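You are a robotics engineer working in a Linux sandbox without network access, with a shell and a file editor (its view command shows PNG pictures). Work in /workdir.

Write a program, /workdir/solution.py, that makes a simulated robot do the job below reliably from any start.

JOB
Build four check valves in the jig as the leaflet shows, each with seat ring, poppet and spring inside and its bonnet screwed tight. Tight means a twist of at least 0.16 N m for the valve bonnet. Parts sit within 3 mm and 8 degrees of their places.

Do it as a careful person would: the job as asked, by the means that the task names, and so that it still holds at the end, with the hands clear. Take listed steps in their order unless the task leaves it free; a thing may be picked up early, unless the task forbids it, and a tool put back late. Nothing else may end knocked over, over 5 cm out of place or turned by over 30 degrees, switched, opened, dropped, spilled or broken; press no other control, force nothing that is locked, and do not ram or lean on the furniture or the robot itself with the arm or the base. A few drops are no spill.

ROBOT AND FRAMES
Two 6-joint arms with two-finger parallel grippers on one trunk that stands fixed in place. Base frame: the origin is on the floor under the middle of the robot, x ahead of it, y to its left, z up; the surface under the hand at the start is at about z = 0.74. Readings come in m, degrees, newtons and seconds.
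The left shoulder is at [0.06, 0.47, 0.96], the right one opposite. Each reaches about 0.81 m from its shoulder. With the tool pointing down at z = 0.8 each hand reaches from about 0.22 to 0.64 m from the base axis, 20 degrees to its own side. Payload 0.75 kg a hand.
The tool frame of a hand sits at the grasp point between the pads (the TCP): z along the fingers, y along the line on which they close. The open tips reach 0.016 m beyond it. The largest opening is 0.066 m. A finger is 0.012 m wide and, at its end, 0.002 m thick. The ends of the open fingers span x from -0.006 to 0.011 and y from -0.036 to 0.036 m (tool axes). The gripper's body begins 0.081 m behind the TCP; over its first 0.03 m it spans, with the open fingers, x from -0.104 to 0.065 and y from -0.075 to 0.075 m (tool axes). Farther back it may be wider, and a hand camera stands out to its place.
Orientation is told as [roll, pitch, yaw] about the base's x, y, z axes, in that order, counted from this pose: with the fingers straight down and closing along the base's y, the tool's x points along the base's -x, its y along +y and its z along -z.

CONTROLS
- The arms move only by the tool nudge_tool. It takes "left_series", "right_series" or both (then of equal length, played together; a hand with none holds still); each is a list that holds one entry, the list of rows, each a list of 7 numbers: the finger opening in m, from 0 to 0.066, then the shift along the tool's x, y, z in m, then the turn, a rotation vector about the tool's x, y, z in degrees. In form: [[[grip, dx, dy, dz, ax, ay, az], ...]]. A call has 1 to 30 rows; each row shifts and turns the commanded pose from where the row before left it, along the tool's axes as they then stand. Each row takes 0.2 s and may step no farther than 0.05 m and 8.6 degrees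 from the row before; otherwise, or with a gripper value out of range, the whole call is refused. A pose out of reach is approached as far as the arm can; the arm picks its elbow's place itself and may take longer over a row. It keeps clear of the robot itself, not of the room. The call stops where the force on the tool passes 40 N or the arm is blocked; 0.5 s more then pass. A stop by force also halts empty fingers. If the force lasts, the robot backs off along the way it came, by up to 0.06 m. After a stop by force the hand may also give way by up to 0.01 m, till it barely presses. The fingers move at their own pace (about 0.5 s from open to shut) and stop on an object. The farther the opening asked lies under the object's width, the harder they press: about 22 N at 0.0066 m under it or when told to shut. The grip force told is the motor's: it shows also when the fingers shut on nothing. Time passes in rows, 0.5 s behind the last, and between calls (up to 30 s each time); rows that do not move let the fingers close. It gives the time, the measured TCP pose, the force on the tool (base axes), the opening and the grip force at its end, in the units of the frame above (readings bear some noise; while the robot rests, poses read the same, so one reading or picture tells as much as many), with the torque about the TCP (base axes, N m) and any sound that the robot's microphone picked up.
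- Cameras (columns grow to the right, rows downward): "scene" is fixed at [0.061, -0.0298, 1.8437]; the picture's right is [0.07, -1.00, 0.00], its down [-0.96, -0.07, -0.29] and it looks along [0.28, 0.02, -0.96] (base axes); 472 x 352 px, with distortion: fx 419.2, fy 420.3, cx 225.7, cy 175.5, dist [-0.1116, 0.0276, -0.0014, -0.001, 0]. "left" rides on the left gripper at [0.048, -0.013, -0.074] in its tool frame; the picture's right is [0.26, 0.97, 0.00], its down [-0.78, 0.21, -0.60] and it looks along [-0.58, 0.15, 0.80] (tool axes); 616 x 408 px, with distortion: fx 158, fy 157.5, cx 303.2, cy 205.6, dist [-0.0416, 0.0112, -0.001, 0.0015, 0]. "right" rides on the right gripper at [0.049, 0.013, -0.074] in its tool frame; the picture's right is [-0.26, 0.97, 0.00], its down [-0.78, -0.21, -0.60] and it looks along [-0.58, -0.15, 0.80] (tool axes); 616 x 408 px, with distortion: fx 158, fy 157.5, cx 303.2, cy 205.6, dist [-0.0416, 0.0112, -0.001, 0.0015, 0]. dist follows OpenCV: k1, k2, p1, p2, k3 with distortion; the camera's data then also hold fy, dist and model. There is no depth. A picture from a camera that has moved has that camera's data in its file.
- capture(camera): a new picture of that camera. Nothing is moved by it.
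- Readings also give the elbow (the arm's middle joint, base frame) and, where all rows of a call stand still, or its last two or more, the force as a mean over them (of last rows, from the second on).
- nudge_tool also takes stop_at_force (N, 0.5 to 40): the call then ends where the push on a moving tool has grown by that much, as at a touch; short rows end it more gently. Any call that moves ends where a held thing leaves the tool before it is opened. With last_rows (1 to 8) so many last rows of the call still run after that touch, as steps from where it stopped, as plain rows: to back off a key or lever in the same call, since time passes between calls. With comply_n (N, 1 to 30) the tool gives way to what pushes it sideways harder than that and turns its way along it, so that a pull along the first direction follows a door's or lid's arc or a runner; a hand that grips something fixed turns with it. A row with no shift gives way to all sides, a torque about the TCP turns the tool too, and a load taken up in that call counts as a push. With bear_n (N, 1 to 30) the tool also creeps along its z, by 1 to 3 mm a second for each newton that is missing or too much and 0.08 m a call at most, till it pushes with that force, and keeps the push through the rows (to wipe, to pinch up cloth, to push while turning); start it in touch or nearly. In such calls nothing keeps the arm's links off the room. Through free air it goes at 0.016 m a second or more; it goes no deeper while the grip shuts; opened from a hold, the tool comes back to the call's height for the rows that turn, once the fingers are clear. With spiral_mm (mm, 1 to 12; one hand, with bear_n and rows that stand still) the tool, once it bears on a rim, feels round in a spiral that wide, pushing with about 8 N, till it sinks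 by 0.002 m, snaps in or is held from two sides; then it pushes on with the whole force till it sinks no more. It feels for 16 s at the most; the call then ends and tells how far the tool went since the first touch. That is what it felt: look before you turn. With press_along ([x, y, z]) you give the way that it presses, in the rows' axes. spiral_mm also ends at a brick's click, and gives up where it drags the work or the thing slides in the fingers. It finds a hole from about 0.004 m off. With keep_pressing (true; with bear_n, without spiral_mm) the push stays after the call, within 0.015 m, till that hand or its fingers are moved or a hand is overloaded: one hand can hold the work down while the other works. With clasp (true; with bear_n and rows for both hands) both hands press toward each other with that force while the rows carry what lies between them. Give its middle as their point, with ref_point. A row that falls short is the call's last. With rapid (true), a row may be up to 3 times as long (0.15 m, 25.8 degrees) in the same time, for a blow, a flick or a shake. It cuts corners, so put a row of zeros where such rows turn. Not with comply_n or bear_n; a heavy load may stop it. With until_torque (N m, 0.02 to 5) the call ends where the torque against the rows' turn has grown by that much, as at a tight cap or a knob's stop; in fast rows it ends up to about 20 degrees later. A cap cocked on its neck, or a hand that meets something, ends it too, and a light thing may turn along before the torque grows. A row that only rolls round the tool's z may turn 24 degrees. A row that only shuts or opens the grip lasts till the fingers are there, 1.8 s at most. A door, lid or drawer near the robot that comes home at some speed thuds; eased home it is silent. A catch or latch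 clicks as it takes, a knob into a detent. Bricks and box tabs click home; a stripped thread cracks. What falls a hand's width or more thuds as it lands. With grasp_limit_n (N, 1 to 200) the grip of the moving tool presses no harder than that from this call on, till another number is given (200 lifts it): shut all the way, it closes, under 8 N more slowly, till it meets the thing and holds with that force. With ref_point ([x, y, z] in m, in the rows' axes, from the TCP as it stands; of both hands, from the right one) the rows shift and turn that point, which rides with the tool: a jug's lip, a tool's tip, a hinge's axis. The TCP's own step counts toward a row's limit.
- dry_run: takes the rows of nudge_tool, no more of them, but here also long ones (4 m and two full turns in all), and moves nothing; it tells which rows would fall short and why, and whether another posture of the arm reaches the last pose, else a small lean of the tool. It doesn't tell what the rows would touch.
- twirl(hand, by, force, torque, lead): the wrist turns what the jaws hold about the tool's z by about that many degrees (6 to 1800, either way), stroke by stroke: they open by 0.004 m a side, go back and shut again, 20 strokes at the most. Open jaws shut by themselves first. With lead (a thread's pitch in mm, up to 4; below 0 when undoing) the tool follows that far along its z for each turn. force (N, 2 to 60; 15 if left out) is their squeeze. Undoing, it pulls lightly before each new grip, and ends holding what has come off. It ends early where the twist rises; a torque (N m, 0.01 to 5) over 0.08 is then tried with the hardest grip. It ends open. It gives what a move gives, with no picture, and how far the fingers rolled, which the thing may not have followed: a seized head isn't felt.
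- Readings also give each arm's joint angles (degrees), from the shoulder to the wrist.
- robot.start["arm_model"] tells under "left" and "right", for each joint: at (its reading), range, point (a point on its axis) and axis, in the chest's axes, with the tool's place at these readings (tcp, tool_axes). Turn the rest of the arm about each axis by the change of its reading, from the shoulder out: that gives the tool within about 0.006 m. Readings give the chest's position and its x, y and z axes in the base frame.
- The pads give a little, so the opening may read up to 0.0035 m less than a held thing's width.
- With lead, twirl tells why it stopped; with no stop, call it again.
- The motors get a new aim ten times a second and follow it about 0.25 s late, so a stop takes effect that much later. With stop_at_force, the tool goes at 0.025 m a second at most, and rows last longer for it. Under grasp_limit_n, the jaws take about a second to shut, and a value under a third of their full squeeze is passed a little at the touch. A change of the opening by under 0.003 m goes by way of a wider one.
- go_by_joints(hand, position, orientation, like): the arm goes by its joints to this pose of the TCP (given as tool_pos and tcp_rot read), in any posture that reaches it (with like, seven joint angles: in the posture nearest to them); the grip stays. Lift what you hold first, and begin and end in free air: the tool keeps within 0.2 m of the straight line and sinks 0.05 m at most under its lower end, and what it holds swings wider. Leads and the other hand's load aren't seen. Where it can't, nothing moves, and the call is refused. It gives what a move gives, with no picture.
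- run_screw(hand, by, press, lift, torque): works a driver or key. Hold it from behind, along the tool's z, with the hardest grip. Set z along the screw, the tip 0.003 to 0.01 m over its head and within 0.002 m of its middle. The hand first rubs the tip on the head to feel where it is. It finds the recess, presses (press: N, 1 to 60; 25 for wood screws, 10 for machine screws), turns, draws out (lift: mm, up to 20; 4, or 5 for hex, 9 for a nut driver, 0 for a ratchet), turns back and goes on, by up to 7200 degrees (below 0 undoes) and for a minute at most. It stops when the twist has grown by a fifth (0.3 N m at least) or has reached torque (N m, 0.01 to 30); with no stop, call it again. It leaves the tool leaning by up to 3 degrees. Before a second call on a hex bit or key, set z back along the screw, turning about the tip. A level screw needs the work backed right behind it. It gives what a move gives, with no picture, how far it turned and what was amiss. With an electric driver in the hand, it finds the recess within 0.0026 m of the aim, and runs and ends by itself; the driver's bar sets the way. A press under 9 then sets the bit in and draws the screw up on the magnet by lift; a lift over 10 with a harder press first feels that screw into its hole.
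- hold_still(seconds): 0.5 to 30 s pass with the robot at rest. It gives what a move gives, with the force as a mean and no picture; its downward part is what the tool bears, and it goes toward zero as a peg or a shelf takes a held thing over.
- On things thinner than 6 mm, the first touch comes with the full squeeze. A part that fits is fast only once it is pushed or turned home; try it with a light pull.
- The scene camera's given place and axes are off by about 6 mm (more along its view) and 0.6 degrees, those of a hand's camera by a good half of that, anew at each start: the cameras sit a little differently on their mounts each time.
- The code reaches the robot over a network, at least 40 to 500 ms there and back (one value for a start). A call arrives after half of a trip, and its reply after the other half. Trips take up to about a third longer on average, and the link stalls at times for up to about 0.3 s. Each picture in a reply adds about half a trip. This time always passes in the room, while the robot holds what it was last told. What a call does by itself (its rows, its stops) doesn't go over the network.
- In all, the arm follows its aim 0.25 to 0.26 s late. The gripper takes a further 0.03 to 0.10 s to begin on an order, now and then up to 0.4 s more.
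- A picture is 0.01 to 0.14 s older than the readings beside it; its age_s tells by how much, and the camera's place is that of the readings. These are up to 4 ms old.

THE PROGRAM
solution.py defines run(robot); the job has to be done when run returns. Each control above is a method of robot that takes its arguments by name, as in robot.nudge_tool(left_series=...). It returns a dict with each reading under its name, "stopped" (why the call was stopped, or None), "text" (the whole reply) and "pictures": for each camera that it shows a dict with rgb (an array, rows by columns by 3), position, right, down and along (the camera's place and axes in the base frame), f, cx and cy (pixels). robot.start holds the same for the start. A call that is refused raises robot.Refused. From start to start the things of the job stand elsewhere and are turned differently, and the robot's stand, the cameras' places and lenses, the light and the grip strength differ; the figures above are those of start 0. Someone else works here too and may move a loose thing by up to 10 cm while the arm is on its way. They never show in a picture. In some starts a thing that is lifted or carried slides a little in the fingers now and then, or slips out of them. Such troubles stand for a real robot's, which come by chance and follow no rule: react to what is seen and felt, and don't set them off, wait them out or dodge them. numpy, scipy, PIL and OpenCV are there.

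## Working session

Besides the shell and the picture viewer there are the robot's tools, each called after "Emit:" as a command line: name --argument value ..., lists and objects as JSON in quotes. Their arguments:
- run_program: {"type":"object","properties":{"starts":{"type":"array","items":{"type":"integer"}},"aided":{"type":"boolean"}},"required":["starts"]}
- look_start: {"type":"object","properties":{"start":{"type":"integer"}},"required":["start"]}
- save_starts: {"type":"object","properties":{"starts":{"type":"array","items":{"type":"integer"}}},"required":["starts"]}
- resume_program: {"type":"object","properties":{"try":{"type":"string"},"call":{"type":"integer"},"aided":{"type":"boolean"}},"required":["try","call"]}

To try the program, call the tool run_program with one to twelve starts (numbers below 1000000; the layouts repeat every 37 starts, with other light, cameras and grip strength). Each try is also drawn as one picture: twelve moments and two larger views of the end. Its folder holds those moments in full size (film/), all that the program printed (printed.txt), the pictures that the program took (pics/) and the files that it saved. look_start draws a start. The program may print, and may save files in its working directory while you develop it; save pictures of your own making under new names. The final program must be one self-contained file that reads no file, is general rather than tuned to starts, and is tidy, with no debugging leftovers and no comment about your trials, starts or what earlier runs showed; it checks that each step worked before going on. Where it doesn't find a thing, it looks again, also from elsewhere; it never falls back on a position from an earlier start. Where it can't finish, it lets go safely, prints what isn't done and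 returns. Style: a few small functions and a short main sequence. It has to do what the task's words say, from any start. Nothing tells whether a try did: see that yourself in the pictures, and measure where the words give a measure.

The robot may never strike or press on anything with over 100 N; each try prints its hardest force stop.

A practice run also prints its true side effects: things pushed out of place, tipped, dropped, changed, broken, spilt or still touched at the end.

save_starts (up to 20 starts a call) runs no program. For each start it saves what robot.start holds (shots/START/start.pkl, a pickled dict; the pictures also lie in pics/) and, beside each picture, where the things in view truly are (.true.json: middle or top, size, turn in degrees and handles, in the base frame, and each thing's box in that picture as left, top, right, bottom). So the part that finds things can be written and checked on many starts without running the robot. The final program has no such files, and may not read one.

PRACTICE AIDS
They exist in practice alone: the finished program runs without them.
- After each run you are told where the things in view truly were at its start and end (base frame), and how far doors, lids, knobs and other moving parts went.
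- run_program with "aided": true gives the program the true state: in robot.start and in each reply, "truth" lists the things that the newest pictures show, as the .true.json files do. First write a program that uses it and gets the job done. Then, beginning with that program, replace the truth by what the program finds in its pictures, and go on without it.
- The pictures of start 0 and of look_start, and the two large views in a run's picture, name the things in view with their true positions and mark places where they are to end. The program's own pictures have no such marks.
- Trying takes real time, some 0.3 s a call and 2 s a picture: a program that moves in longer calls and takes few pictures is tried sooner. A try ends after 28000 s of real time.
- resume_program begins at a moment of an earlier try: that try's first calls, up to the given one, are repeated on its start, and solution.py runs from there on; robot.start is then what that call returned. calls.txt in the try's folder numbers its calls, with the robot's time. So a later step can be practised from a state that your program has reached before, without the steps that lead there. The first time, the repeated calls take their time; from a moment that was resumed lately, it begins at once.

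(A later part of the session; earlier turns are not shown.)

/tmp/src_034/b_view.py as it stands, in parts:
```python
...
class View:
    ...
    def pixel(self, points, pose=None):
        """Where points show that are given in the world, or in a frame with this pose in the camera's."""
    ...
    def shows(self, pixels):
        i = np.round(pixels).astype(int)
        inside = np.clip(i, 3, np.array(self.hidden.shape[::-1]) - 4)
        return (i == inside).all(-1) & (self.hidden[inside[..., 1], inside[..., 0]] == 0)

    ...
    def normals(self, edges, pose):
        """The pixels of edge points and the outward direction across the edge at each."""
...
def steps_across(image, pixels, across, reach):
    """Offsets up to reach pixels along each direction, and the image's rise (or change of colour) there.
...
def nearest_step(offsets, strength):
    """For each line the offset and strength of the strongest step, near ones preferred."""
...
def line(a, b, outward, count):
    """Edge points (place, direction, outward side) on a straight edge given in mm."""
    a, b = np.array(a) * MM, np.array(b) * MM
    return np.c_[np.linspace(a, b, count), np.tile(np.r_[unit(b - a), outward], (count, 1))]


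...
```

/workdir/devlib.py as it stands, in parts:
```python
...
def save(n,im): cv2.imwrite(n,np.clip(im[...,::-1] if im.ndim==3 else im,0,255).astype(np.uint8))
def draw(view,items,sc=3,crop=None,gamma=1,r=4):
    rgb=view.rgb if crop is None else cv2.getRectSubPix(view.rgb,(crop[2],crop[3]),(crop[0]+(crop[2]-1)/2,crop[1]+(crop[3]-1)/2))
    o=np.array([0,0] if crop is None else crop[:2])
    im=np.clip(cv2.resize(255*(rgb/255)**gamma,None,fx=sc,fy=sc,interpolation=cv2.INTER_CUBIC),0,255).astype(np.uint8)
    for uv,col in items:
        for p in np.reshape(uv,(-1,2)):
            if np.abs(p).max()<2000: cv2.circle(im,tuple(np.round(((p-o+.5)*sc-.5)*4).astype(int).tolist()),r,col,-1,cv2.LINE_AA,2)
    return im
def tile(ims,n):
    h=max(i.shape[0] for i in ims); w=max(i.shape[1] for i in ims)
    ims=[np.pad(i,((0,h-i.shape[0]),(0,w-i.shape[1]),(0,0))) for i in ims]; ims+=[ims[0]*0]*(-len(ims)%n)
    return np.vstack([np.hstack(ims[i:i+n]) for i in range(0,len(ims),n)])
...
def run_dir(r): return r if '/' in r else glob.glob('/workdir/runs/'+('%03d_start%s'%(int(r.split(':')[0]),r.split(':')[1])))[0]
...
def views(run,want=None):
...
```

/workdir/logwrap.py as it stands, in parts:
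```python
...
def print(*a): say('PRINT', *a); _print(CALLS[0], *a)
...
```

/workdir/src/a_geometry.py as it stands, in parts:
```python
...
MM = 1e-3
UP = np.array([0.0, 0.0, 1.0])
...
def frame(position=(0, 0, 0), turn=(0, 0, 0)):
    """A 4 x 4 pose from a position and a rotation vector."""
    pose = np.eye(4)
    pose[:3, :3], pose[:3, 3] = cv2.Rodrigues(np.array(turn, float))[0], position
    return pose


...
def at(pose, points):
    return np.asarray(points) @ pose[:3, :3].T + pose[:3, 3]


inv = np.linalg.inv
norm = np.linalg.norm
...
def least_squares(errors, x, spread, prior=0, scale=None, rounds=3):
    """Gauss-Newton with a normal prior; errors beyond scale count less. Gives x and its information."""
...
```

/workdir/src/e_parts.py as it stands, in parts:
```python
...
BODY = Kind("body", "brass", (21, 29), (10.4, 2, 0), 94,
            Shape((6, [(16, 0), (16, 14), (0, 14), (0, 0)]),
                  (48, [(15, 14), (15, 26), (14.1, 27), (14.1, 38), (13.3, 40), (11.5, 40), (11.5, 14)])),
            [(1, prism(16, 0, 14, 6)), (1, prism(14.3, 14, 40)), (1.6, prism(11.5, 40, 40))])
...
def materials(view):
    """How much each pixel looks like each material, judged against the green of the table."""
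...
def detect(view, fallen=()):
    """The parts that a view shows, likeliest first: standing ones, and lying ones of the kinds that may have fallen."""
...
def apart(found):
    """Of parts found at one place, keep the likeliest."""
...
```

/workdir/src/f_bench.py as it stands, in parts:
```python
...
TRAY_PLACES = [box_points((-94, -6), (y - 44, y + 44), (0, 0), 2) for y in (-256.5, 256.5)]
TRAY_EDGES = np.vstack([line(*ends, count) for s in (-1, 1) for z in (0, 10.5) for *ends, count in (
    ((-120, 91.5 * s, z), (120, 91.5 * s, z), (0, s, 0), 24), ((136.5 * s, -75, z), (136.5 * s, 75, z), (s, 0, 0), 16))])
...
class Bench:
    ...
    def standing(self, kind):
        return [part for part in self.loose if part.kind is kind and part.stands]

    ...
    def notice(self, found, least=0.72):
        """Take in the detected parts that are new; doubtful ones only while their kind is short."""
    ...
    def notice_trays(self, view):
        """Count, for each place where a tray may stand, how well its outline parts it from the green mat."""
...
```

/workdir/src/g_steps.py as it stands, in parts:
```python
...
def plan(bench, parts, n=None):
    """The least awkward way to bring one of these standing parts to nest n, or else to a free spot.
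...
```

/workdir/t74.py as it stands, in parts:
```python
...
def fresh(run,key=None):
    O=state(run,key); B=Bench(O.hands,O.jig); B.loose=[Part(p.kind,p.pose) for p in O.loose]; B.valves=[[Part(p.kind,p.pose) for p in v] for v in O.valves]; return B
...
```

```bash
cd /workdir && cat src/g_*.py
```

```text
# ---------------------------------------------------------------- looking round and planning

def set_up(hands):
    """Calibrate both arms at the jig."""
    for _ in range(3):
        sightings = []
        try:
            for hand in hands:
                hand.bend = np.zeros(9)
                hand.jump(rest_pose(hand))
            for hand in hands:
                jig = calibrate(hand, sightings)
                hand.move(rest_pose(hand), pace=0.04)
            return Bench(hands, jig)
        except Mishap as mishap:
            print("trying again:", mishap)
    raise Stuck("the arms could not be calibrated at the jig")


def survey(bench):
    """Look over the whole bench with both hands and list the loose parts anew; look from elsewhere if some are short."""
    found = []
    for ahead, aside in ((0, 0), (-0.05, 0.09), (0.02, -0.07)):
        fallen = bench.fallen() if bench.parts else ()
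        for hand in bench.hands:
            bench.travel(hand, rest_pose(hand))
            hand.grip = 0
            for x, y, lean, heading in ((0.33, 0.36, 8, 0), (0.33, 0.1, 8, -10), (0.48, 0.1, 25, -20), (0.47, 0.36, 15, 0), (0.6, 0.36, 24, 0)):
                hand.move(tips_at([x + ahead, (y + aside) * hand.sign, 0.94], lean, heading * hand.sign), rests=1, pace=0.03)
                view = hand.look()
                found += detect(view, fallen)
                bench.notice_trays(view)
        bench.loose = []
        bench.notice(apart(found))
        if bench.complete():
            return


def looking_at(hand, point):
    """The most upright pose with the fingertips at a point, or as near to it as the arm gets."""
    while True:
        for lean in LEANS[:-1]:
            pose = tips_at(point, lean, bearing(hand, point))
            if hand.reaches(pose):
                return pose
        point = point + 0.02 * unit(rest_pose(hand)[:3, 3] - point)


def search(bench, hand, point):
    """Look from close by for a part that has come to lie near a point, and then everywhere."""
    hand.grip = 0
    for ahead, aside in ((0, 0), (-0.07, 0.05), (-0.04, -0.08), (0.05, 0)):
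        spot = np.array([np.clip(point[0] + ahead, 0.28, bench.jig[0, 3] + 0.08), point[1] + aside, TABLE + 0.14])
        if not bench.complete():
            bench.travel(hand, looking_at(hand, spot))
            bench.notice(detect(hand.look(), bench.fallen()))
    if not bench.complete():
        survey(bench)


def free_spot(bench, hand, lean, kind):
    """A roomy place on the table where this hand can put a part, as near as may be to the front of the jig."""
    spots = table_grid((bench.jig[0, 3] - 0.18, -0.4), (bench.jig[0, 3] + 0.04, 0.4), TABLE)[::8, ::8].reshape(-1, 3)
    room = bench.gaps(spots, bench.blocks())[0].min(1)
    order = np.argsort(0.15 * norm(spots - bench.jig[:3, 3] + [0.12, 0, 0], axis=1) - np.minimum(room, 0.045))
    for spot in spots[order][room[order] > 0.025]:
        if (hand.reaches(tips_at(spot + 0.01 * UP, lean, bearing(hand, spot)), 1.5)
                and bench.costs(hand, spot + kind.grip_height * UP, kind.opening, lean).min() < 8):
            return spot
    return spots[order[0]]


def taking(bench, hand, part, lean, heading=0):
    """For each heading, how awkward it is to grip a part; more so where that has failed before."""
    costs = bench.costs(hand, *part.hold(heading), lean, [part])
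    failures = [(its_hand, heading) for its_hand, point, heading in bench.failures if apart_by(point, part.middle) < 15 * MM]
    for its_hand, heading in failures:
        costs += 1 + 4 * (its_hand is hand) * (np.abs(HEADINGS - heading) < 25)
    return costs + (np.inf if part.kind is RING and part.stands and len(failures) > 2 else 0)


def cheapest(options):
    cost, *best = min(options, key=first, default=[np.inf])
    return best if np.isfinite(cost) else None


def plan(bench, parts, n=None):
    """The least awkward way to bring one of these standing parts to nest n, or else to a free spot.

    Gives hand, part, lean, the heading to take it and the tool's pose to put it; or None."""
    options = []
    for hand, lean in itertools.product(bench.hands, LEANS):
        put = None
        for part in parts:
            kind, take = part.kind, taking(bench, hand, part, lean)
            if np.isfinite(take).any() and put is None:
                point = free_spot(bench, hand, lean, kind) if n is None else at(bench.nests[n], kind.seat * UP)
                point = point + (kind.grip_height if n is None else max(kind.grip_height + kind.release, kind.entry) - kind.seat) * UP
                put = bench.costs(hand, point, kind.opening + WIDER, lean, () if n is None else bench.valves[n])
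            if put is not None:
                cost = take[:, None] + put + lean / (7 if kind is RING else 15) + np.abs(HEADINGS[:, None] - HEADINGS) / 200
                if kind is BODY and n is not None:
                    cost[np.abs(sixth(HEADINGS[:, None] - yaw_of(part.pose) - HEADINGS + yaw_of(bench.jig))) > 2.5] = np.inf
                if kind is BONNET:
                    cost[np.abs(sixth(HEADINGS - yaw_of(part.pose) + 30)) > 2.5] = np.inf
                i, j = np.unravel_index(cost.argmin(), cost.shape)
                options.append((cost[i, j], hand, part, lean, HEADINGS[i], tips_at(point, lean, HEADINGS[j])))
    return cheapest(options)


def plan_raising(bench, part):
    """Like plan, for a lying part: swing it so near to upright that it rights itself, or else lay it down elsewhere."""
    kind, options, puts = part.kind, [], {}
    for hand, lean, quarter in itertools.product(bench.hands, range(-35, 46, 10), range(4)):
        heading = (part.azimuth + 90 * quarter + 180) % 360 - 180
        take = taking(bench, hand, part, lean, heading)[np.abs(HEADINGS - heading) <= 2.5].min(initial=np.inf)
        swings = [((1 - quarter) * 5 * round((kind.sprawl - left) / 5), left / 4) for left in (0, 12, 24) if quarter % 2 == 0]
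        for swing, penalty in swings + [(0, 30)]:
            if np.isfinite(take) and -35 <= lean + swing <= 45:
                if (hand, lean + swing) not in puts:
                    point = free_spot(bench, hand, lean + swing, kind) + kind.grip_height * UP
                    costs = bench.costs(hand, point, kind.opening + WIDER, lean + swing)
                    puts[hand, lean + swing] = costs.min(), tips_at(point, lean + swing, HEADINGS[costs.argmin()])
                put, pose = puts[hand, lean + swing]
                options.append((take + put + penalty, hand, part, lean, heading, pose))
    return cheapest(options)


# ---------------------------------------------------------------- taking a part and setting it down

WIDER = 6 * MM


def sight_loose(view, part, doubt, least=0.4):
    """Refine a loose part's pose, given its doubt in mm."""
    kind, shifts = part.kind, box_points((-doubt, doubt), (-doubt, doubt), (-0.7 * doubt, 0.7 * doubt), doubt)
    guesses = (turned(kind, part.pose) if part.stands else [part.pose]) + [frame(shift) @ part.pose for shift in shifts]
    turns = [0, 0, 15 * kind.six_sided] if part.stands else [10, 2, 3 * kind.six_sided]
    pose, share = locate(view, kind, guesses, [doubt] * 3 + turns)
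    if share < least:
        raise Mishap(f"the {kind.name} is no longer where it was")
    part.pose = pose


def approach(bench, hand, part, lean, heading):
    """Hover over a part, see it and its neighbours anew, and take it off the list of loose parts."""
    bench.travel(hand, tips_at(part.top + 0.04 * UP, lean, heading))
    view, stood = hand.look(), part.stands
    found = detect(view, () if stood else [part.kind])
    bench.notice(found, 0.84)
    bench.loose.remove(part)
    bench.phantoms.append(part)
    part.pose = next((seen for seen in found if seen.kind is part.kind and apart_by(seen.middle, part.middle) < 20 * MM), part).pose
    sight_loose(view, part, 3.5, 0.52 if part.stands else 0.45)
    bench.phantoms.pop()
    if part.stands != stood:
        raise Mishap(f"the {part.kind.name} stands after all")


def close_in(hand, part, lean, heading):
    """Bring the fingertips down by sight to where a part is gripped."""
    hand.move(tips_at(np.r_[part.hold(heading)[0][:2], part.top[2] + 12 * MM], lean, heading), rests=1)
    sight_loose(hand.look(), part, 3)
    if part.top[2] > part.hold(heading)[0][2] + 3 * MM:
        hand.move(tips_at(part.hold(heading)[0] + 9 * MM * UP, lean, heading))
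    hand.centre(TIP, part.hold(heading)[0] + 3.5 * MM * UP, 1.5 * MM)
    sight_loose(hand.look(), part, 1.5)
    point = part.hold(heading)[0]
    hand.centre(TIP, point + 2.5 * MM * UP, 0.9 * MM)
    hand.sink(TIP, point[2] - 0.3 * MM)
    if norm(at(hand.pose, TIP) - point) > 4 * MM:
        raise Mishap(f"the fingers do not get down round the {part.kind.name}")


def pick(bench, hand, part, lean, heading):
    """Grip a part, and see how it sits in the fingers."""
    kind, hand.grip = part.kind, part.hold(heading)[1]
    approach(bench, hand, part, lean, heading)
    if not part.stands:
        heading += (part.azimuth - heading + 45) % 90 - 45
    elif kind is BONNET:
        heading += sixth(yaw_of(part.pose) + 30 - heading)
    if np.isinf(bench.costs(hand, part.hold(heading)[0], hand.grip - 3 * MM, lean)[np.abs(HEADINGS - heading) < 7]).all():
        bench.loose.append(part)
        raise Mishap(f"there is no longer room to grip the {kind.name} from this side")
    close_in(hand, part, lean, heading)
    hand.set_grip(0)
    shallow = at(inv(hand.pose), part.hold(heading)[0]) - TIP
    if hand.width < 4 * MM or part.stands and (abs(hand.width - kind.grip_width) > 1.8 * MM
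                                               or kind is RING and not -2 * MM < shallow[2] < 1.1 * MM):
        raise Mishap(f"the {kind.name} was not gripped well")
    hand.load, hand.origin = Part(kind, frame([0, -shallow[1], 0]) @ inv(hand.pose) @ part.pose, width=hand.width), hand.pose
    sight_load(hand, hand.look(), shifts=box_points((-3.5, 3.5), (-1, 1), (0, 0), 0.4))


def slides(kind):
    """The shifts by which a part may have slid down in the fingers."""
    return box_points((0, 0), (0, 0), ((kind.grip_height - kind.height) / MM - 2, 1), 0.4)


def sight_load(hand, view, covers=(), shifts=np.zeros((1, 3))):
    """Refine the load's pose, trying these shifts (out, aside and up); then hide it in the view."""
    kind, tool = hand.load.kind, view.pose @ inv(hand.mount)
    if hand.width < 4 * MM:
        raise Mishap(f"the {kind.name} has slipped out")
    guess = best_shifted(view, kind, tool @ hand.load.pose, at(frame(turn=np.radians(heading_of(tool)) * UP), shifts))
    pose, share = track(view, kind, guess, [0.7, 0.7, 0.7, 2, 2, 3 * kind.six_sided], covers)
    if share < 0.5 and kind.six_sided:
        tipped = [tool @ frame(TIP, [0, tilt, 0]) @ frame(-TIP) @ inv(tool) @ guess for tilt in np.radians([0, -7, 7, -14, 14])]
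        pose, share = locate(view, kind, tipped + turned(kind, guess), [1, 1, 1, 4, 4, 12], covers)
    hand.load.pose = inv(tool) @ pose
    view.hide(at(pose, kind.shape.points))
    return share


def let_go(hand):
    kind, hand.load = hand.load.kind, None
    hand.set_grip(min(OPEN, hand.width + 12.5 * MM + WIDER))
    hand.rise(kind.height - kind.grip_height + 0.03)


def set_down(bench, hand, goal):
    """Put the load on the table with the tool at this pose, or elsewhere if something has come to stand there."""
    kind = hand.load.kind
    bench.travel(hand, frame(0.06 * UP) @ goal)
    view = hand.look()
    sight_load(hand, view, shifts=slides(kind))
    bench.notice(detect(view), 0.84)
    spot = at(goal, hand.load.middle)
    if any(apart_by(part.middle, spot) < part.kind.radius + kind.radius + 4 * MM for part in bench.loose):
        goal = frame((free_spot(bench, hand, lean_of(goal), kind) - spot) * [1, 1, 0]) @ goal
        bench.travel(hand, frame(0.06 * UP) @ goal)
    lowest = hand.load.points[at(goal, hand.load.points)[:, 2].argmin()]
    hand.move(frame((TABLE + 14 * MM - at(goal, lowest)[2]) * UP) @ goal)
    hand.sink(lowest, TABLE - 6 * MM, 6 * MM)
    part = Part(kind, hand.pose @ hand.load.pose)
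    part.pose = resting(kind, part.pose[:3, 3], yaw_of(part.pose)) if part.stands else resting(kind, part.middle, part.azimuth, kind.sprawl)
    bench.loose.append(part)
    let_go(hand)


def drag_clear(bench, ring):
    """Draw a ring into the open with the shut fingertips in its hole. False if there is no way to."""
    way = cheapest((cost + abs(lean - 25) / 10, hand, lean, heading) for hand in bench.hands for lean in LEANS
                   for cost, heading in zip(bench.costs(hand, ring.top + 3 * MM * UP, 0, lean, [ring]), HEADINGS))
    if way:
        hand, lean, heading = way
        hand.grip, corner = 0, TIP + [2 * MM, 0, 0]
        approach(bench, hand, ring, lean, heading)
        hand.move(tips_at(ring.top + 14 * MM * UP, lean, heading), rests=1)
        sight_loose(hand.look(), ring, 3)
        hand.centre(corner, ring.top + 4 * MM * UP, MM)
        hand.sink(corner, ring.top[2] - 4 * MM, 3 * MM)
        shifts = unit(prism(1, 0, 0)) * 28 * MM
        room = [bench.gaps(ring.middle + np.outer([0.2, 0.5, 0.75, 1], shift), bench.blocks())[0].min(1) for shift in shifts]
        shift = shifts[np.argmax(np.cumprod(np.clip(room, 1e-6, 0.03), 1)[:, -1])]
        hand.move(frame(shift - MM * UP) @ hand.pose, pace=3 * MM)
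        hand.rise(0.05)
    return bool(way)


# ---------------------------------------------------------------- putting a part in its valve

def covers_of(bench, n, count=None):
    return [(NEST, bench.nests[n])] + [(part.kind.shape, part.pose) for part in bench.valves[n][:count]]


def holding_over(hand, place, height, heading):
    """The tool's pose with the load upright at this height over a place; a body keeps its flats in line with it."""
    turn = heading - heading_of(place @ inv(hand.load.pose))
    return place @ frame(height * UP, np.radians(turn - (hand.load.kind is BODY) * sixth(turn)) * UP) @ inv(hand.load.pose)


def look_at_jig(bench, hand):
    """Take a picture, and correct the arm's readings by where it shows the jig."""
    view = hand.look()
    plain = view.hidden.copy()
    for part in bench.parts:
        view.hide(part.points)
    if hand.load:
        view.hide(hand.load.points, inv(hand.mount))
    seen, _, share = track_jig(view, inv(view.pose) @ bench.jig, (5, 3, 2, 1.5))
    if share < 0.45:
        raise Mishap("the jig is not where it was")
    hand.offset = bench.jig @ inv(view.pose @ seen) @ hand.offset
    view.pose, view.hidden = bench.jig @ inv(seen), plain
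    return view


def sight_target(bench, hand, n, carried=False):
    """Look at the load and at what it is to go in or on. Gives the pose, on the nest's floor, to centre it on."""
    kind, view, place = hand.load.kind, look_at_jig(bench, hand), bench.nests[n].copy()
    if sight_load(hand, view, covers_of(bench, n), slides(kind) if carried else np.zeros((1, 3))) < 0.3 and carried:
        raise Mishap(f"the {kind.name} is not seen in the fingers")
    if bench.valves[n]:
        index = 2 if kind is SPRING else 0
        guide = bench.valves[n][index]
        pose, share = track(view, guide.kind, guide.pose, [1, 1, 0.5, 0, 0, 2 * guide.kind.six_sided], covers_of(bench, n, index))
        place[:2, 3] = (pose if share > 0.35 else guide.pose)[:2, 3]
    return place


def feel_in(bench, hand, n, heading, place, error):
    """Centre the load, which lies by error off its seen place, and lower it. Gives where its foot ends, and if that is inside."""
    kind = hand.load.kind
    hand.move(holding_over(hand, frame(-error) @ place, kind.entry + 8 * MM, heading), rests=1)
    place, foot = sight_target(bench, hand, n), hand.load.pose[:3, 3]
    hand.centre(foot, at(place, (kind.entry + 2.7 * MM) * UP) - error, 0.45 * MM)
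    depth = max(kind.release, kind.entry - at(hand.pose, TIP)[2] + at(hand.pose, foot)[2])
    hand.sink(foot, PLATE + depth, 3 * MM)
    if kind is BODY and at(hand.pose, foot)[2] > PLATE + depth + 2 * MM:
        hand.wiggle(4 * MM)
        hand.sink(foot, PLATE + depth, 3 * MM)
    place = sight_target(bench, hand, n)
    miss = at(hand.pose, hand.load.pose[:3, 3]) - place[:3, 3]
    return miss, miss[2] < depth + 2.2 * MM and norm(miss[:2]) < 4.5 * MM


def insert(bench, hand, n, heading):
    """Carry the load to a nest, feel it in, and let go once it is seen to be inside.

    A camera leaves doubt along its line of sight, so each landing on the rim is used to weigh the errors along it."""
    kind, depths = hand.load.kind, np.linspace(-5, 5, 41)
    bench.travel(hand, holding_over(hand, bench.nests[n], kind.entry + 16 * MM, heading))
    place = sight_target(bench, hand, n, carried=True)
    errors = np.outer(depths * MM, unit(at(hand.pose, hand.load.middle) - at(hand.pose, hand.mount[:3, 3])))
    doubt = 1.5 * np.log1p((depths / 1.5) ** 2)
    for _ in range(8):
        miss, inside = feel_in(bench, hand, n, heading, place, errors[doubt.argmin()])
        if inside:
            return let_go(hand)
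        feet = (miss + errors) / MM
        doubt += 0.7 * np.log1p((feet[:, 2] - kind.entry / MM) ** 2) + 2.5 * np.exp(-np.sum(feet[:, :2] ** 2, 1) / 1.5)
    raise Mishap(f"the {kind.name} does not go in")


def sight_placed(bench, hand, kind, n, heights):
    """Look for a part on top of valve n at one of these heights. Gives its pose, or None."""
    view, covers = look_at_jig(bench, hand), covers_of(bench, n, KINDS.index(kind))
    guesses = [pose for height in heights for pose in turned(kind, bench.nests[n] @ frame(height * UP))]
    pose, share = locate(view, kind, guesses, [1, 1, 2, 0, 0, 15 * kind.six_sided], covers)
    if kind is SPRING:
        share = sample(materials(view)["dark"], view.pixel(at(pose, prism(6.5, 19, 16)))[None]).mean() - 0.15
    return pose if share > 0.48 else None


def confirm(bench, hand, kind, n, from_here=True):
    """Whether a part is seen to rest in its place, from where the hand is or else from above; if so it is listed there."""
    top = at(bench.nests[n], (max(kind.seat + kind.height, BODY.height) + 0.045) * UP)
    for shift in [None] * from_here + [(0.01, 0, 0), (0.025, 0.015, -0.01), (-0.02, -0.02, -0.01)]:
        if shift:
            bench.travel(hand, looking_at(hand, top + shift))
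        pose = sight_placed(bench, hand, kind, n, [kind.seat])
        if pose is not None:
            bench.valves[n].append(Part(kind, pose))
            return True
    return False


def empty(bench, hand):
    """Get a hand into free air, with its load put back where it came from."""
    if hand.width < 4 * MM:
        hand.load = None
    elif hand.grip == 0 and not hand.load:
        hand.set_grip(min(OPEN, hand.width + 10 * MM))
    if hand.adrift or hand.pose[2, 3] < TABLE + 0.12:
        hand.rise(0.03)
    if hand.load:
        hand.load.width = hand.width
        sight_load(hand, hand.look(), shifts=slides(hand.load.kind))
        set_down(bench, hand, hand.origin)


def recover(bench):
    """Empty the hands, and find whatever has gone astray."""
    for hand in bench.hands:
        empty(bench, hand)
    hand = min(bench.hands, key=lambda hand: hand.pose[2, 3])
    search(bench, hand, at(hand.pose, TIP))


def persist(bench, step, *details):
    """Do a step, and after a mishap clear up and begin it again."""
    for attempt in range(12):
        try:
            if attempt:
                recover(bench)
            return step(bench, *details)
        except Mishap as mishap:
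            trouble = mishap
            print("trying again:", mishap)
    raise Stuck(str(trouble))


def bring(bench, way, n=None):
    """Follow a plan to valve n, or else to a free spot. False if there is none."""
    if way:
        hand, part, lean, heading, goal = way
        bench.failures.append((hand, part.middle, heading))
        pick(bench, hand, part, lean, heading)
        if n is None:
            set_down(bench, hand, goal)
        else:
            insert(bench, hand, n, heading_of(goal))
            if not confirm(bench, hand, part.kind, n):
                raise Mishap(f"the {part.kind.name} does not rest in its place")
        bench.failures.pop()
    return bool(way)


def raise_fallen(bench):
    for _ in range(6):
        if not any(bring(bench, plan_raising(bench, part)) for part in bench.loose if not part.stands):
            return


def clear_behind_jig(bench):
    """Fetch the parts from between the jig and the leaflet, where built valves would bar the way."""
    raise_fallen(bench)
    for _ in range(8):
        behind = [part for part in bench.loose if (np.abs(at(inv(bench.station), part.middle)[:2] - (0.1, 0)) < (0.06, 0.135)).all()]
        if not any(bring(bench, plan(bench, [part])) for part in behind if part.stands):
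            return


def fit(bench, kind, n):
    """Bring a part of this kind into valve n, by way of a free spot if no one hand can take it there."""
    nearer = min(bench.hands, key=lambda hand: apart_by(SHOULDER[hand.side], bench.nests[n][:3, 3]))
    if bench.missing(kind) > 0 and confirm(bench, nearer, kind, n, from_here=False):
        return
    for turn in range(1, 7):
        raise_fallen(bench)
        if bring(bench, plan(bench, bench.standing(kind), n), n):
            return
        if turn != 4 and bring(bench, plan(bench, bench.standing(kind))):
            continue
        if kind is RING and any(drag_clear(bench, ring) for ring in bench.standing(kind)):
            recover(bench)
        else:
            survey(bench)
    raise Stuck(f"no {kind.name} is to be found within reach")


# ---------------------------------------------------------------- screwing a bonnet tight

WIDE, TIGHT_HEIGHT, TIGHT_TWIST = 0.05, 28 * MM, 0.35


def plan_strokes(bench, n):
    """The hand, lean and middle heading with most room for strokes of a sixth of a turn."""
    options = []
    for hand in bench.hands:
        for lean in LEANS:
            costs = bench.costs(hand, at(bench.nests[n], 44 * MM * UP), WIDE, lean, bench.valves[n])
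            worst = np.max([np.roll(costs, k) for k in range(-6, 7)], 0) + lean / 15
            options.append((worst.min(), hand, lean, HEADINGS[worst.argmin()]))
    if not cheapest(options):
        raise Stuck("there is no room to turn the bonnet")
    return cheapest(options)


def twist(hand):
    return hand.read("moment") @ hand.pose[:3, 2]


def screw(bench, n):
    """Turn a bonnet clockwise stroke by stroke until it is felt to be tight and seen to be down."""
    hand, lean, middle = plan_strokes(bench, n)
    bonnet = bench.valves[n][-1]

    def arc(start, end, height=44 * MM):
        return [tips_at(np.r_[bonnet.pose[:2, 3], PLATE + height], lean, heading)
                for heading in np.linspace(start, end, 2 + int(abs(end - start) / 5))]

    def sight():
        pose = sight_placed(bench, hand, BONNET, n, [30.5 * MM, TIGHT_HEIGHT, BONNET.seat])
        if pose is None:
            raise Mishap("the bonnet is not seen on its valve")
        bonnet.pose = pose

    hand.grip = WIDE
    bench.travel(hand, arc(middle, middle, 0.095)[0])
    sight()
    start = middle + sixth(yaw_of(bonnet.pose) + 30 - middle)
    hand.move(*arc(middle, start, 0.085))
    for stroke in range(30):
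        hand.settle(arc(start, start)[0], MM, MM, 4)
        if stroke % 6 == 0:
            look_at_jig(bench, hand)
            hand.settle(arc(start, start)[0], MM, MM, 4)
        hand.set_grip(0)
        try:
            hand.move(*arc(start, middle - 30)[1:], learn=0.3, rests=2, until_torque=0.25)
        except Stopped:
            pivot = frame(bonnet.pose[:3, 3] + hand.aim[:3, 3] - hand.pose[:3, 3])
            for _ in range(3):
                if twist(hand) > -TIGHT_TWIST:
                    hand.send([pivot @ frame(turn=np.radians(-3) * UP) @ inv(pivot) @ hand.aim], rests=3)
        felt = -twist(hand)
        hand.set_grip(WIDE)
        if felt > TIGHT_TWIST or hand.adrift:
            break
        start = middle + 30
        hand.move(*arc(middle - 30, start)[1:])
    hand.rise(0.05)
    sight()
    if felt < TIGHT_TWIST or bonnet.pose[2, 3] > PLATE + TIGHT_HEIGHT + 2 * MM:
        raise Mishap("the bonnet is not yet tight")
    bench.tight.add(n)


# ---------------------------------------------------------------- the job

def build(bench):
    """Follow the leaflet: one kind of part after the other, each for all four valves."""
    persist(bench, survey)
    persist(bench, clear_behind_jig)
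    for kind, n in itertools.product(KINDS, np.argsort([abs(nest[1, 3]) for nest in bench.nests])):
        persist(bench, fit, kind, n)
        if kind is BONNET:
            persist(bench, screw, n)


def park(bench):
    for hand in bench.hands:
        empty(bench, hand)
        bench.travel(hand, rest_pose(hand))


def run(robot):
    hands, bench = [Hand(robot, side) for side in SHOULDER], None
    try:
        bench = set_up(hands)
        build(bench)
    except Stuck as reason:
        print("stopped:", reason)
        print("not done:", bench.unfinished() if bench else "all four valves")
    try:
        if bench:
            persist(bench, park)
    except Stuck as reason:
        print("the hands could not be parked:", reason)
```

```bash
cd /workdir && cat t74.py devlib.py ed.py; ls runs | tail -30
```

```text
from devlib import *
from multiprocessing import Pool
def fresh(run,key=None):
    O=state(run,key); B=Bench(O.hands,O.jig); B.loose=[Part(p.kind,p.pose) for p in O.loose]; B.valves=[[Part(p.kind,p.pose) for p in v] for v in O.valves]; return B
def one(s):
    run='27:%d'%s; B=fresh(run); c0=[int(l.split()[0]) for l in open(run_dir(run)+'/log.txt') if 'STEP' in l][:2]; found=[]; t=time.time(); n=0
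    for v in views(run,set(range(c0[0],c0[1]+1))):
        B.notice_trays(v); found+=detect(v); n+=1
        if n==10: break
    B.notice(apart(found)); out='%d trays %s votes %s counts %s %.1fs'%(s,mm(B.walls[[0,4],:2]+[.135,.09]).tolist(),B.tray_votes.max(1).round(),[4-B.missing(k) for k in KINDS],time.time()-t)
    t=time.time()
    for p in B.loose:
        w=plan(B,[p],1 if p.middle[1]<0 else 2)
        c=None if w is None else taking(B,w[0],p,w[2])[HEADINGS==w[3]][0]
        if w is None or c>9: out+='\n    %s %s %s'%(p.kind.name,mm(p.middle),w and (w[0].side,w[2],int(w[3]),round(c,1)))
    return out+' %.1fs'%((time.time()-t)/20)
if __name__=='__main__':
    with Pool(6) as P:
        for o in P.map(one,range(13,25)): print(o)
import glob,pickle,json,sys,time
for _f in sorted(glob.glob('/workdir/src/[a-y]_*.py')): exec(compile(open(_f).read(),_f,'exec'))
np.set_printoptions(precision=4,suppress=True,linewidth=200)
def mm(p): return (np.asarray(p)*1e3).round(1)
def save(n,im): cv2.imwrite(n,np.clip(im[...,::-1] if im.ndim==3 else im,0,255).astype(np.uint8))
def draw(view,items,sc=3,crop=None,gamma=1,r=4):
    rgb=view.rgb if crop is None else cv2.getRectSubPix(view.rgb,(crop[2],crop[3]),(crop[0]+(crop[2]-1)/2,crop[1]+(crop[3]-1)/2))
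    o=np.array([0,0] if crop is None else crop[:2])
    im=np.clip(cv2.resize(255*(rgb/255)**gamma,None,fx=sc,fy=sc,interpolation=cv2.INTER_CUBIC),0,255).astype(np.uint8)
    for uv,col in items:
        for p in np.reshape(uv,(-1,2)):
            if np.abs(p).max()<2000: cv2.circle(im,tuple(np.round(((p-o+.5)*sc-.5)*4).astype(int).tolist()),r,col,-1,cv2.LINE_AA,2)
    return im
def tile(ims,n):
    h=max(i.shape[0] for i in ims); w=max(i.shape[1] for i in ims)
    ims=[np.pad(i,((0,h-i.shape[0]),(0,w-i.shape[1]),(0,0))) for i in ims]; ims+=[ims[0]*0]*(-len(ims)%n)
    return np.vstack([np.hstack(ims[i:i+n]) for i in range(0,len(ims),n)])
def label(im,t):
    im=np.ascontiguousarray(im); cv2.putText(im,t,(3,13),0,.45,(0,0,0),3); cv2.putText(im,t,(3,13),0,.45,(255,255,0),1); return im
KN={k.name:k for k in KINDS}
class Fake:
    def __init__(s,start): s.start=start
def run_dir(r): return r if '/' in r else glob.glob('/workdir/runs/'+('%03d_start%s'%(int(r.split(':')[0]),r.split(':')[1])))[0]
_C={}
def load_log(run):
    run=run_dir(run)
    if run not in _C: _C.clear(); _C[run]=pickle.load(open(run+'/log.pkl','rb'))
    return _C[run]
def views(run,want=None):
    L=load_log(run); reading=None
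    cs=[r['call'] for n,k,r in L if n=='capture']; files=dict(zip(cs,sorted(glob.glob(run_dir(run)+'/pics/*.png'),key=lambda f:int(f.split('/')[-1].split('_')[0]))[-len(cs):]))
    for i,(n,k,r) in enumerate(L):
        if 'left_tool_pos' in r: reading=r
        if n=='capture' and (want is None or r['call'] in want):
            ns=[]
            for m,_,q in L[i+1:i+200]:
                if m!='note': break
                ns.append(q['note'])
            p=r['pictures'][k['camera']]; vn=[x for x in ns if x[0]=='view']
            if not vn: continue
            _,side,pose,mount,opening=vn[0]; v=View(dict(p,rgb=cv2.imdecode(p['rgb'],1) if p['rgb'] is not None else cv2.imread(files[r['call']])[...,::-1].copy()),pose); v.picture=p
            v.side,v.mount,v.opening,v.notes,v.call,v.truth,v.reading=side,mount,opening,ns,r['call'],r.get('truth'),reading
            Hand.hide_fingers(v,v); yield v
def overlay(v):
    it=[]; best={}
    for n in v.notes:
        if n[0]=='fit' and (n[1] not in best or n[3]>best[n[1]][3]-.03): best[n[1]]=n
        if n[0]=='jig': it.append((v.pixel(jig_edges(v,n[1])[:,:3],n[1]),(0,0,255)))
    for n in best.values():
        e,o=KN[n[1]].shape.seen_from(inv(n[2])[:3,3]); it.append((v.pixel(e[:,:3],n[2]),(255,0,0)))
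    return it
def state(run,key=None):
    import io
    class U(pickle.Unpickler):
        def persistent_load(s,o): return globals()[o[1:]] if o[0]=='#' else KN[o]
    c=[r['note'] for n,k,r in load_log(run) if n=='note' and r['note'][0]=='checkpoint' and key in (None,r['note'][1])][0]
    B=U(io.BytesIO(c[3])).load()[0]; rd=[r for n,k,r in load_log(run) if r.get('call',0)<=c[2] and 'left_tool_pos' in r][-1]
    for h in B.hands: h.reading=rd
    return B
def crops(items,mode='co',n=6):
    ims=[]
    for run,calls in items:
        for v in views(run,set(calls)):
            it=overlay(v) if 'o' in mode else []
            if 'f' in mode: im=draw(v,it,1,r=2)
            else:
                u=v.pixel(TIP,inv(v.mount)); im=draw(v,it,2.2,(int(u[0])-55,int(u[1])-100,110,130),r=3)
            ims.append(label(im,'%s %d %s'%(run,v.call,' '.join('%.2f'%n[-1] for n in v.notes if n[0] in('fit','jig'))[:30])))
    save('v/a.png',tile(ims,min(len(ims),n)))
def track_of(run,name,near,rad=.15):
    """print changes in the truth of things of this name"""
    seen={}
    for n,k,r in load_log(run):
        for t in r.get('truth') or []:
            if name in t['name'] and norm(np.array(t['centre'][:2])-near)<rad:
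                key=(tuple(np.round(np.array(t['centre'])/.003)),round(t['tilt']/10))
                if key not in seen: seen[key]=1; print(r.get('call'),n,mm(t['centre']),t['tilt'],t['yaw'])
def big(items,n=4,w=170,h=150,sc=2.0,ov=True):
    ims=[]
    for run,calls in items:
        for v in views(run,set(calls)):
            u=v.pixel(TIP,inv(v.mount)); ims.append(label(draw(v,overlay(v) if ov else [],sc,(int(u[0])-w//2,int(u[1])-h+35,w,h),r=3),'%s %d'%(run,v.call)))
    save('v/a.png',tile(ims,n))
import os
def _p(f):
    for c in (f,'/workdir/'+f,'/workdir/src/'+f):
        if os.path.exists(c): return c
    raise FileNotFoundError(f)
def sub(f,a,b,n=1):
    f=_p(f); s=open(f).read(); assert a in s,(f,a); open(f,'w').write(s.replace(a,b,n))
def cut(f,a,b,new):
    """replace from the start of a up to (not including) b"""
    f=_p(f); s=open(f).read(); i=s.index(a); j=s.index(b,i) if b else len(s); open(f,'w').write(s[:i]+new+s[j:])
026_start1
026_start3
026_start4
026_start5
026_start6
027_start13
027_start14
027_start15
027_start16
027_start17
027_start18
027_start19
027_start20
027_start21
027_start22
027_start23
027_start24
028_start1
028_start2
028_start3
029_start1
030_start2
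031_start2
032_start1
032_start2
032_start3
033_start2
034_start1
034_start2
034_start3
```

```bash
cd /workdir && cat > t75.py <<'E'
from devlib import *
from t74 import fresh
import cProfile,pstats
run='27:19'; B=fresh(run); c0=[int(l.split()[0]) for l in open(run_dir(run)+'/log.txt') if 'STEP' in l][:2]; found=[]
V=list(views(run,set(range(c0[0],c0[1]+1))))[:10]
for v in V: B.notice_trays(v); found+=detect(v)
B.notice(apart(found))
cProfile.run('plan(B,B.standing(BODY),1)','/tmp/p')
pstats.Stats('/tmp/p').sort_stats('cumtime').print_stats(14)
ims=[]
for v in V[:4]:
    seen=inv(v.pose)@B.station; pl=TRAY_PLACES[1][B.tray_votes[1].argmax()]
    ims.append(draw(v,[(v.pixel(TRAY_EDGES[:,:3]+pl,seen),(255,0,0))],1.3,r=4))
save('v/a.png',tile(ims,2))
E
python t75.py | cut -c1-150 | head -40
```

```text
Thu Dec 24 04:50:29 2026    /tmp/p

         1189462 function calls (1189454 primitive calls) in 4.520 seconds

   Ordered by: cumulative time
   List reduced from 174 to 14 due to restriction <14>

   ncalls  tottime  percall  cumtime  percall filename:lineno(function)
        1    0.000    0.000    4.520    4.520 {built-in method builtins.exec}
        1    0.000    0.000    4.520    4.520 <string>:1(<module>)
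        1    0.013    0.013    4.520    4.520 /workdir/src/g_steps.py:89(plan)
       90    0.087    0.001    4.483    0.050 /workdir/src/f_bench.py:116(costs)
       72    0.002    0.000    3.722    0.052 /workdir/src/g_steps.py:75(taking)
     5223    0.037    0.000    2.367    0.000 /workdir/src/f_bench.py:124(<genexpr>)
     3260    0.005    0.000    2.366    0.001 {built-in method builtins.next}
     6706    0.098    0.000    2.255    0.000 /workdir/src/c_hand.py:68(reaches)
     4441    0.066    0.000    2.082    0.000 /workdir/src/c_hand.py:59(joints_for)
     4441    0.773    0.000    1.738    0.000 /workdir/src/a_geometry.py:85(inverse)
     3930    0.222    0.000    1.107    0.000 /workdir/src/f_bench.py:73(room)
     4020    0.431    0.000    0.873    0.000 /workdir/src/f_bench.py:67(gaps)
     3321    0.027    0.000    0.443    0.000 /workdir/src/d_calibrate.py:87(tips_at)
```

View /workdir/v/a.png

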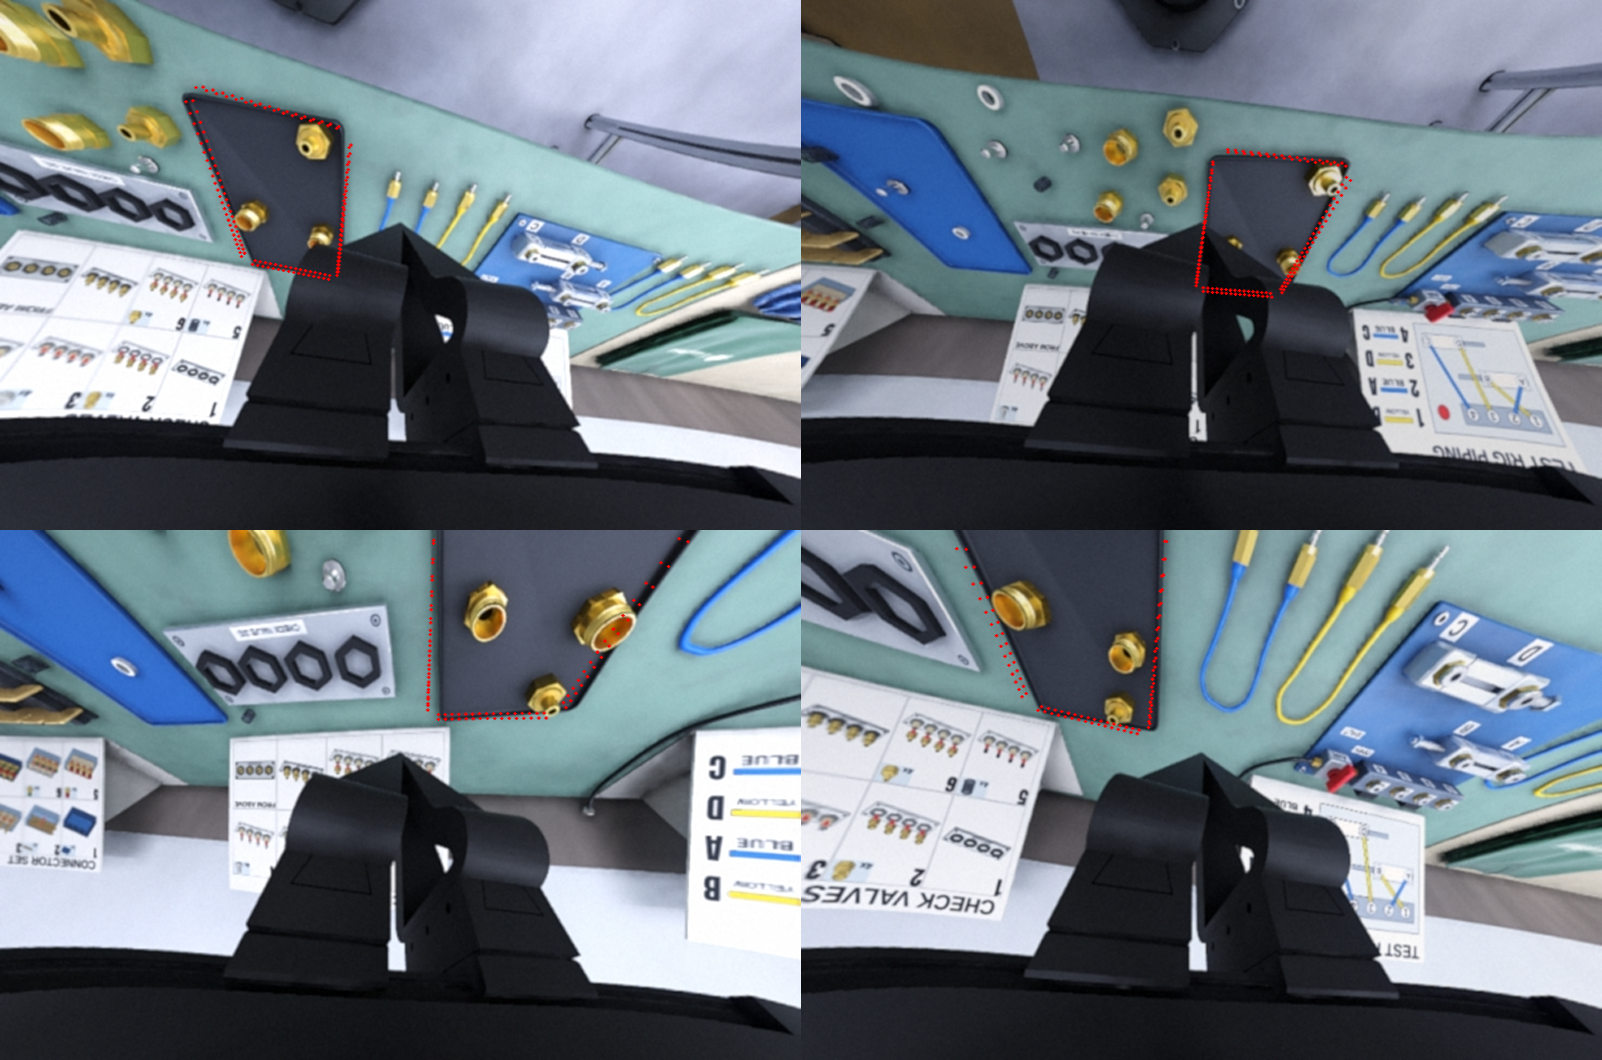

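```bash
cd /workdir && cat > t76.py <<'E'
from devlib import *
from t74 import fresh
from multiprocessing import Pool
def edges(x):
    cx,cy,a,b,h,yaw=x
    E=np.vstack([line(*ends, count) for s in (-1, 1) for z in (0, h) for *ends, count in (((-115, b * s, z), (115, b * s, z), (0, s, 0), 24), ((a * s, -70, z), (a * s, 70, z), (s, 0, 0), 16))])
    low=np.concatenate([[z==0]*40 for s in (-1,1) for z in (0,1)])
    P=frame([cx*MM,cy*MM,0],np.radians(yaw)*UP)
    return np.c_[at(P,E[:,:3]),E[:,3:6]@P[:3,:3].T,E[:,6:9]@P[:3,:3].T],low
def one(s):
    run='27:%d'%s; B=fresh(run); c0=[int(l.split()[0]) for l in open(run_dir(run)+'/log.txt') if 'STEP' in l][:2]
    V=list(views(run,set(range(c0[0],c0[1]+1))))[:10]
    for v in V: B.notice_trays(v); v.mat=materials(v)['mat']
    out='%d'%s
    for k in (0,1):
        pl=TRAY_PLACES[k][B.tray_votes[k].argmax()]/MM
        x=np.array([pl[0],pl[1],136.5,91.5,10.5,0]); x0=x.copy()
        for reach in (8,6,4,3,2):
            obs=[]
            for v in V:
                seen=inv(v.pose)@B.station; eye=inv(seen)[:3,3]; E,low=edges(x)
                facing=((eye-E[:,:3])*E[:,6:]).sum(1)>0
                keep=(facing==low)&(norm(E[:,:3]-eye,axis=1)<1.8*eye[2])&v.shows(v.pixel(E[:,:3],seen))
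                if keep.sum()<3: continue
                px,ac=v.normals(E[keep],seen)
                off,rise=nearest_step(*steps_across(v.mat*200+20,px,ac,reach))
                obs.append((v,seen,keep,px+ac*off[:,None],ac,np.clip(rise/20-.5,0,1)*3/reach))
            def err(x):
                E,_=edges(x); return np.concatenate([w*((v.pixel(E[keep,:3],seen)-f)*ac).sum(1) for v,seen,keep,f,ac,w in obs])
            x,_=least_squares(err,x,[30,30,10,10,1,3],x0,scale=1)
        out+=' | %s -> %s'%(pl[:2],x.round(1))
    return out
if __name__=='__main__':
    with Pool(2) as P:
        for o in P.map(one,range(13,25)): print(o)
E
python t76.py; python - <<'E'
import json,glob
for f in glob.glob('/workdir/shots/*/pics/*scene*.true.json')[:1]:
    print([t['name'] for t in json.load(open(f))] if isinstance(json.load(open(f)),list) else json.load(open(f)).keys())
E
```

```text
13 | [ -50.  -258.5] -> [ -49.2 -257.8  137.    92.     8.8   -0.1] | [-54.  256.5] -> [-49.4 254.1 135.7  91.3   5.9   0.3]
14 | [ -48.  -256.5] -> [ -48.2 -257.   137.1   92.1    9.2    0.4] | [-48.  258.5] -> [-48.  256.  135.5  90.1   8.6   0. ]
15 | [ -50.  -256.5] -> [ -49.7 -257.4  135.7   91.9   10.     0.3] | [-54.  252.5] -> [-49.6 255.8 134.9  90.3   7.4   0.2]
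16 | [ -50.  -258.5] -> [ -50.4 -258.4  136.1   91.7   10.4    0.1] | [-70.  244.5] -> [-67.3 246.6 135.   91.3   8.3  -1.7]
17 | [ -50.  -256.5] -> [ -50.1 -256.7  136.1   92.4    9.7    0.2] | [-48.  258.5] -> [-48.3 256.3 135.8  90.2   8.3  -0.1]
18 | [ -48.  -258.5] -> [ -48.8 -258.2  136.9   91.6   11.4    0.6] | [-52.  252.5] -> [-48.2 254.6 135.8  90.7   6.9  -0.2]
19 | [ -50.  -256.5] -> [ -50.5 -256.3  136.7   91.6   11.1    0. ] | [-48.  270.5] -> [-48.6 274.8 135.8  90.1   8.4   5.3]
20 | [ -50.  -256.5] -> [ -48.6 -258.1  138.2   93.5    6.5    0. ] | [-52.  258.5] -> [-48.5 256.6 135.4  90.5   7.2  -0.1]
21 | [ -50.  -256.5] -> [ -50.7 -257.3  136.    92.5    7.7   -0.1] | [-48.  252.5] -> [-46.8 254.7 137.2  89.4  10.   -0.4]
22 | [ -50.  -256.5] -> [ -50.4 -257.   135.7   92.5    8.4   -0.1] | [-56.  254.5] -> [-52.5 253.2 135.3  90.4   7.3  -0.7]
23 | [ -50.  -256.5] -> [ -50.2 -257.7  136.3   92.1    9.9   -0.2] | [-48.  252.5] -> [-49.7 255.1 135.2  91.    6.8  -0. ]
24 | [ -50.  -256.5] -> [ -49.3 -256.5  136.8   92.6    9.3    0.2] | [-52.  258.5] -> [-48.7 255.8 135.5  90.1   7.8   0.1]
dict_keys(['time_s', 'things'])
```

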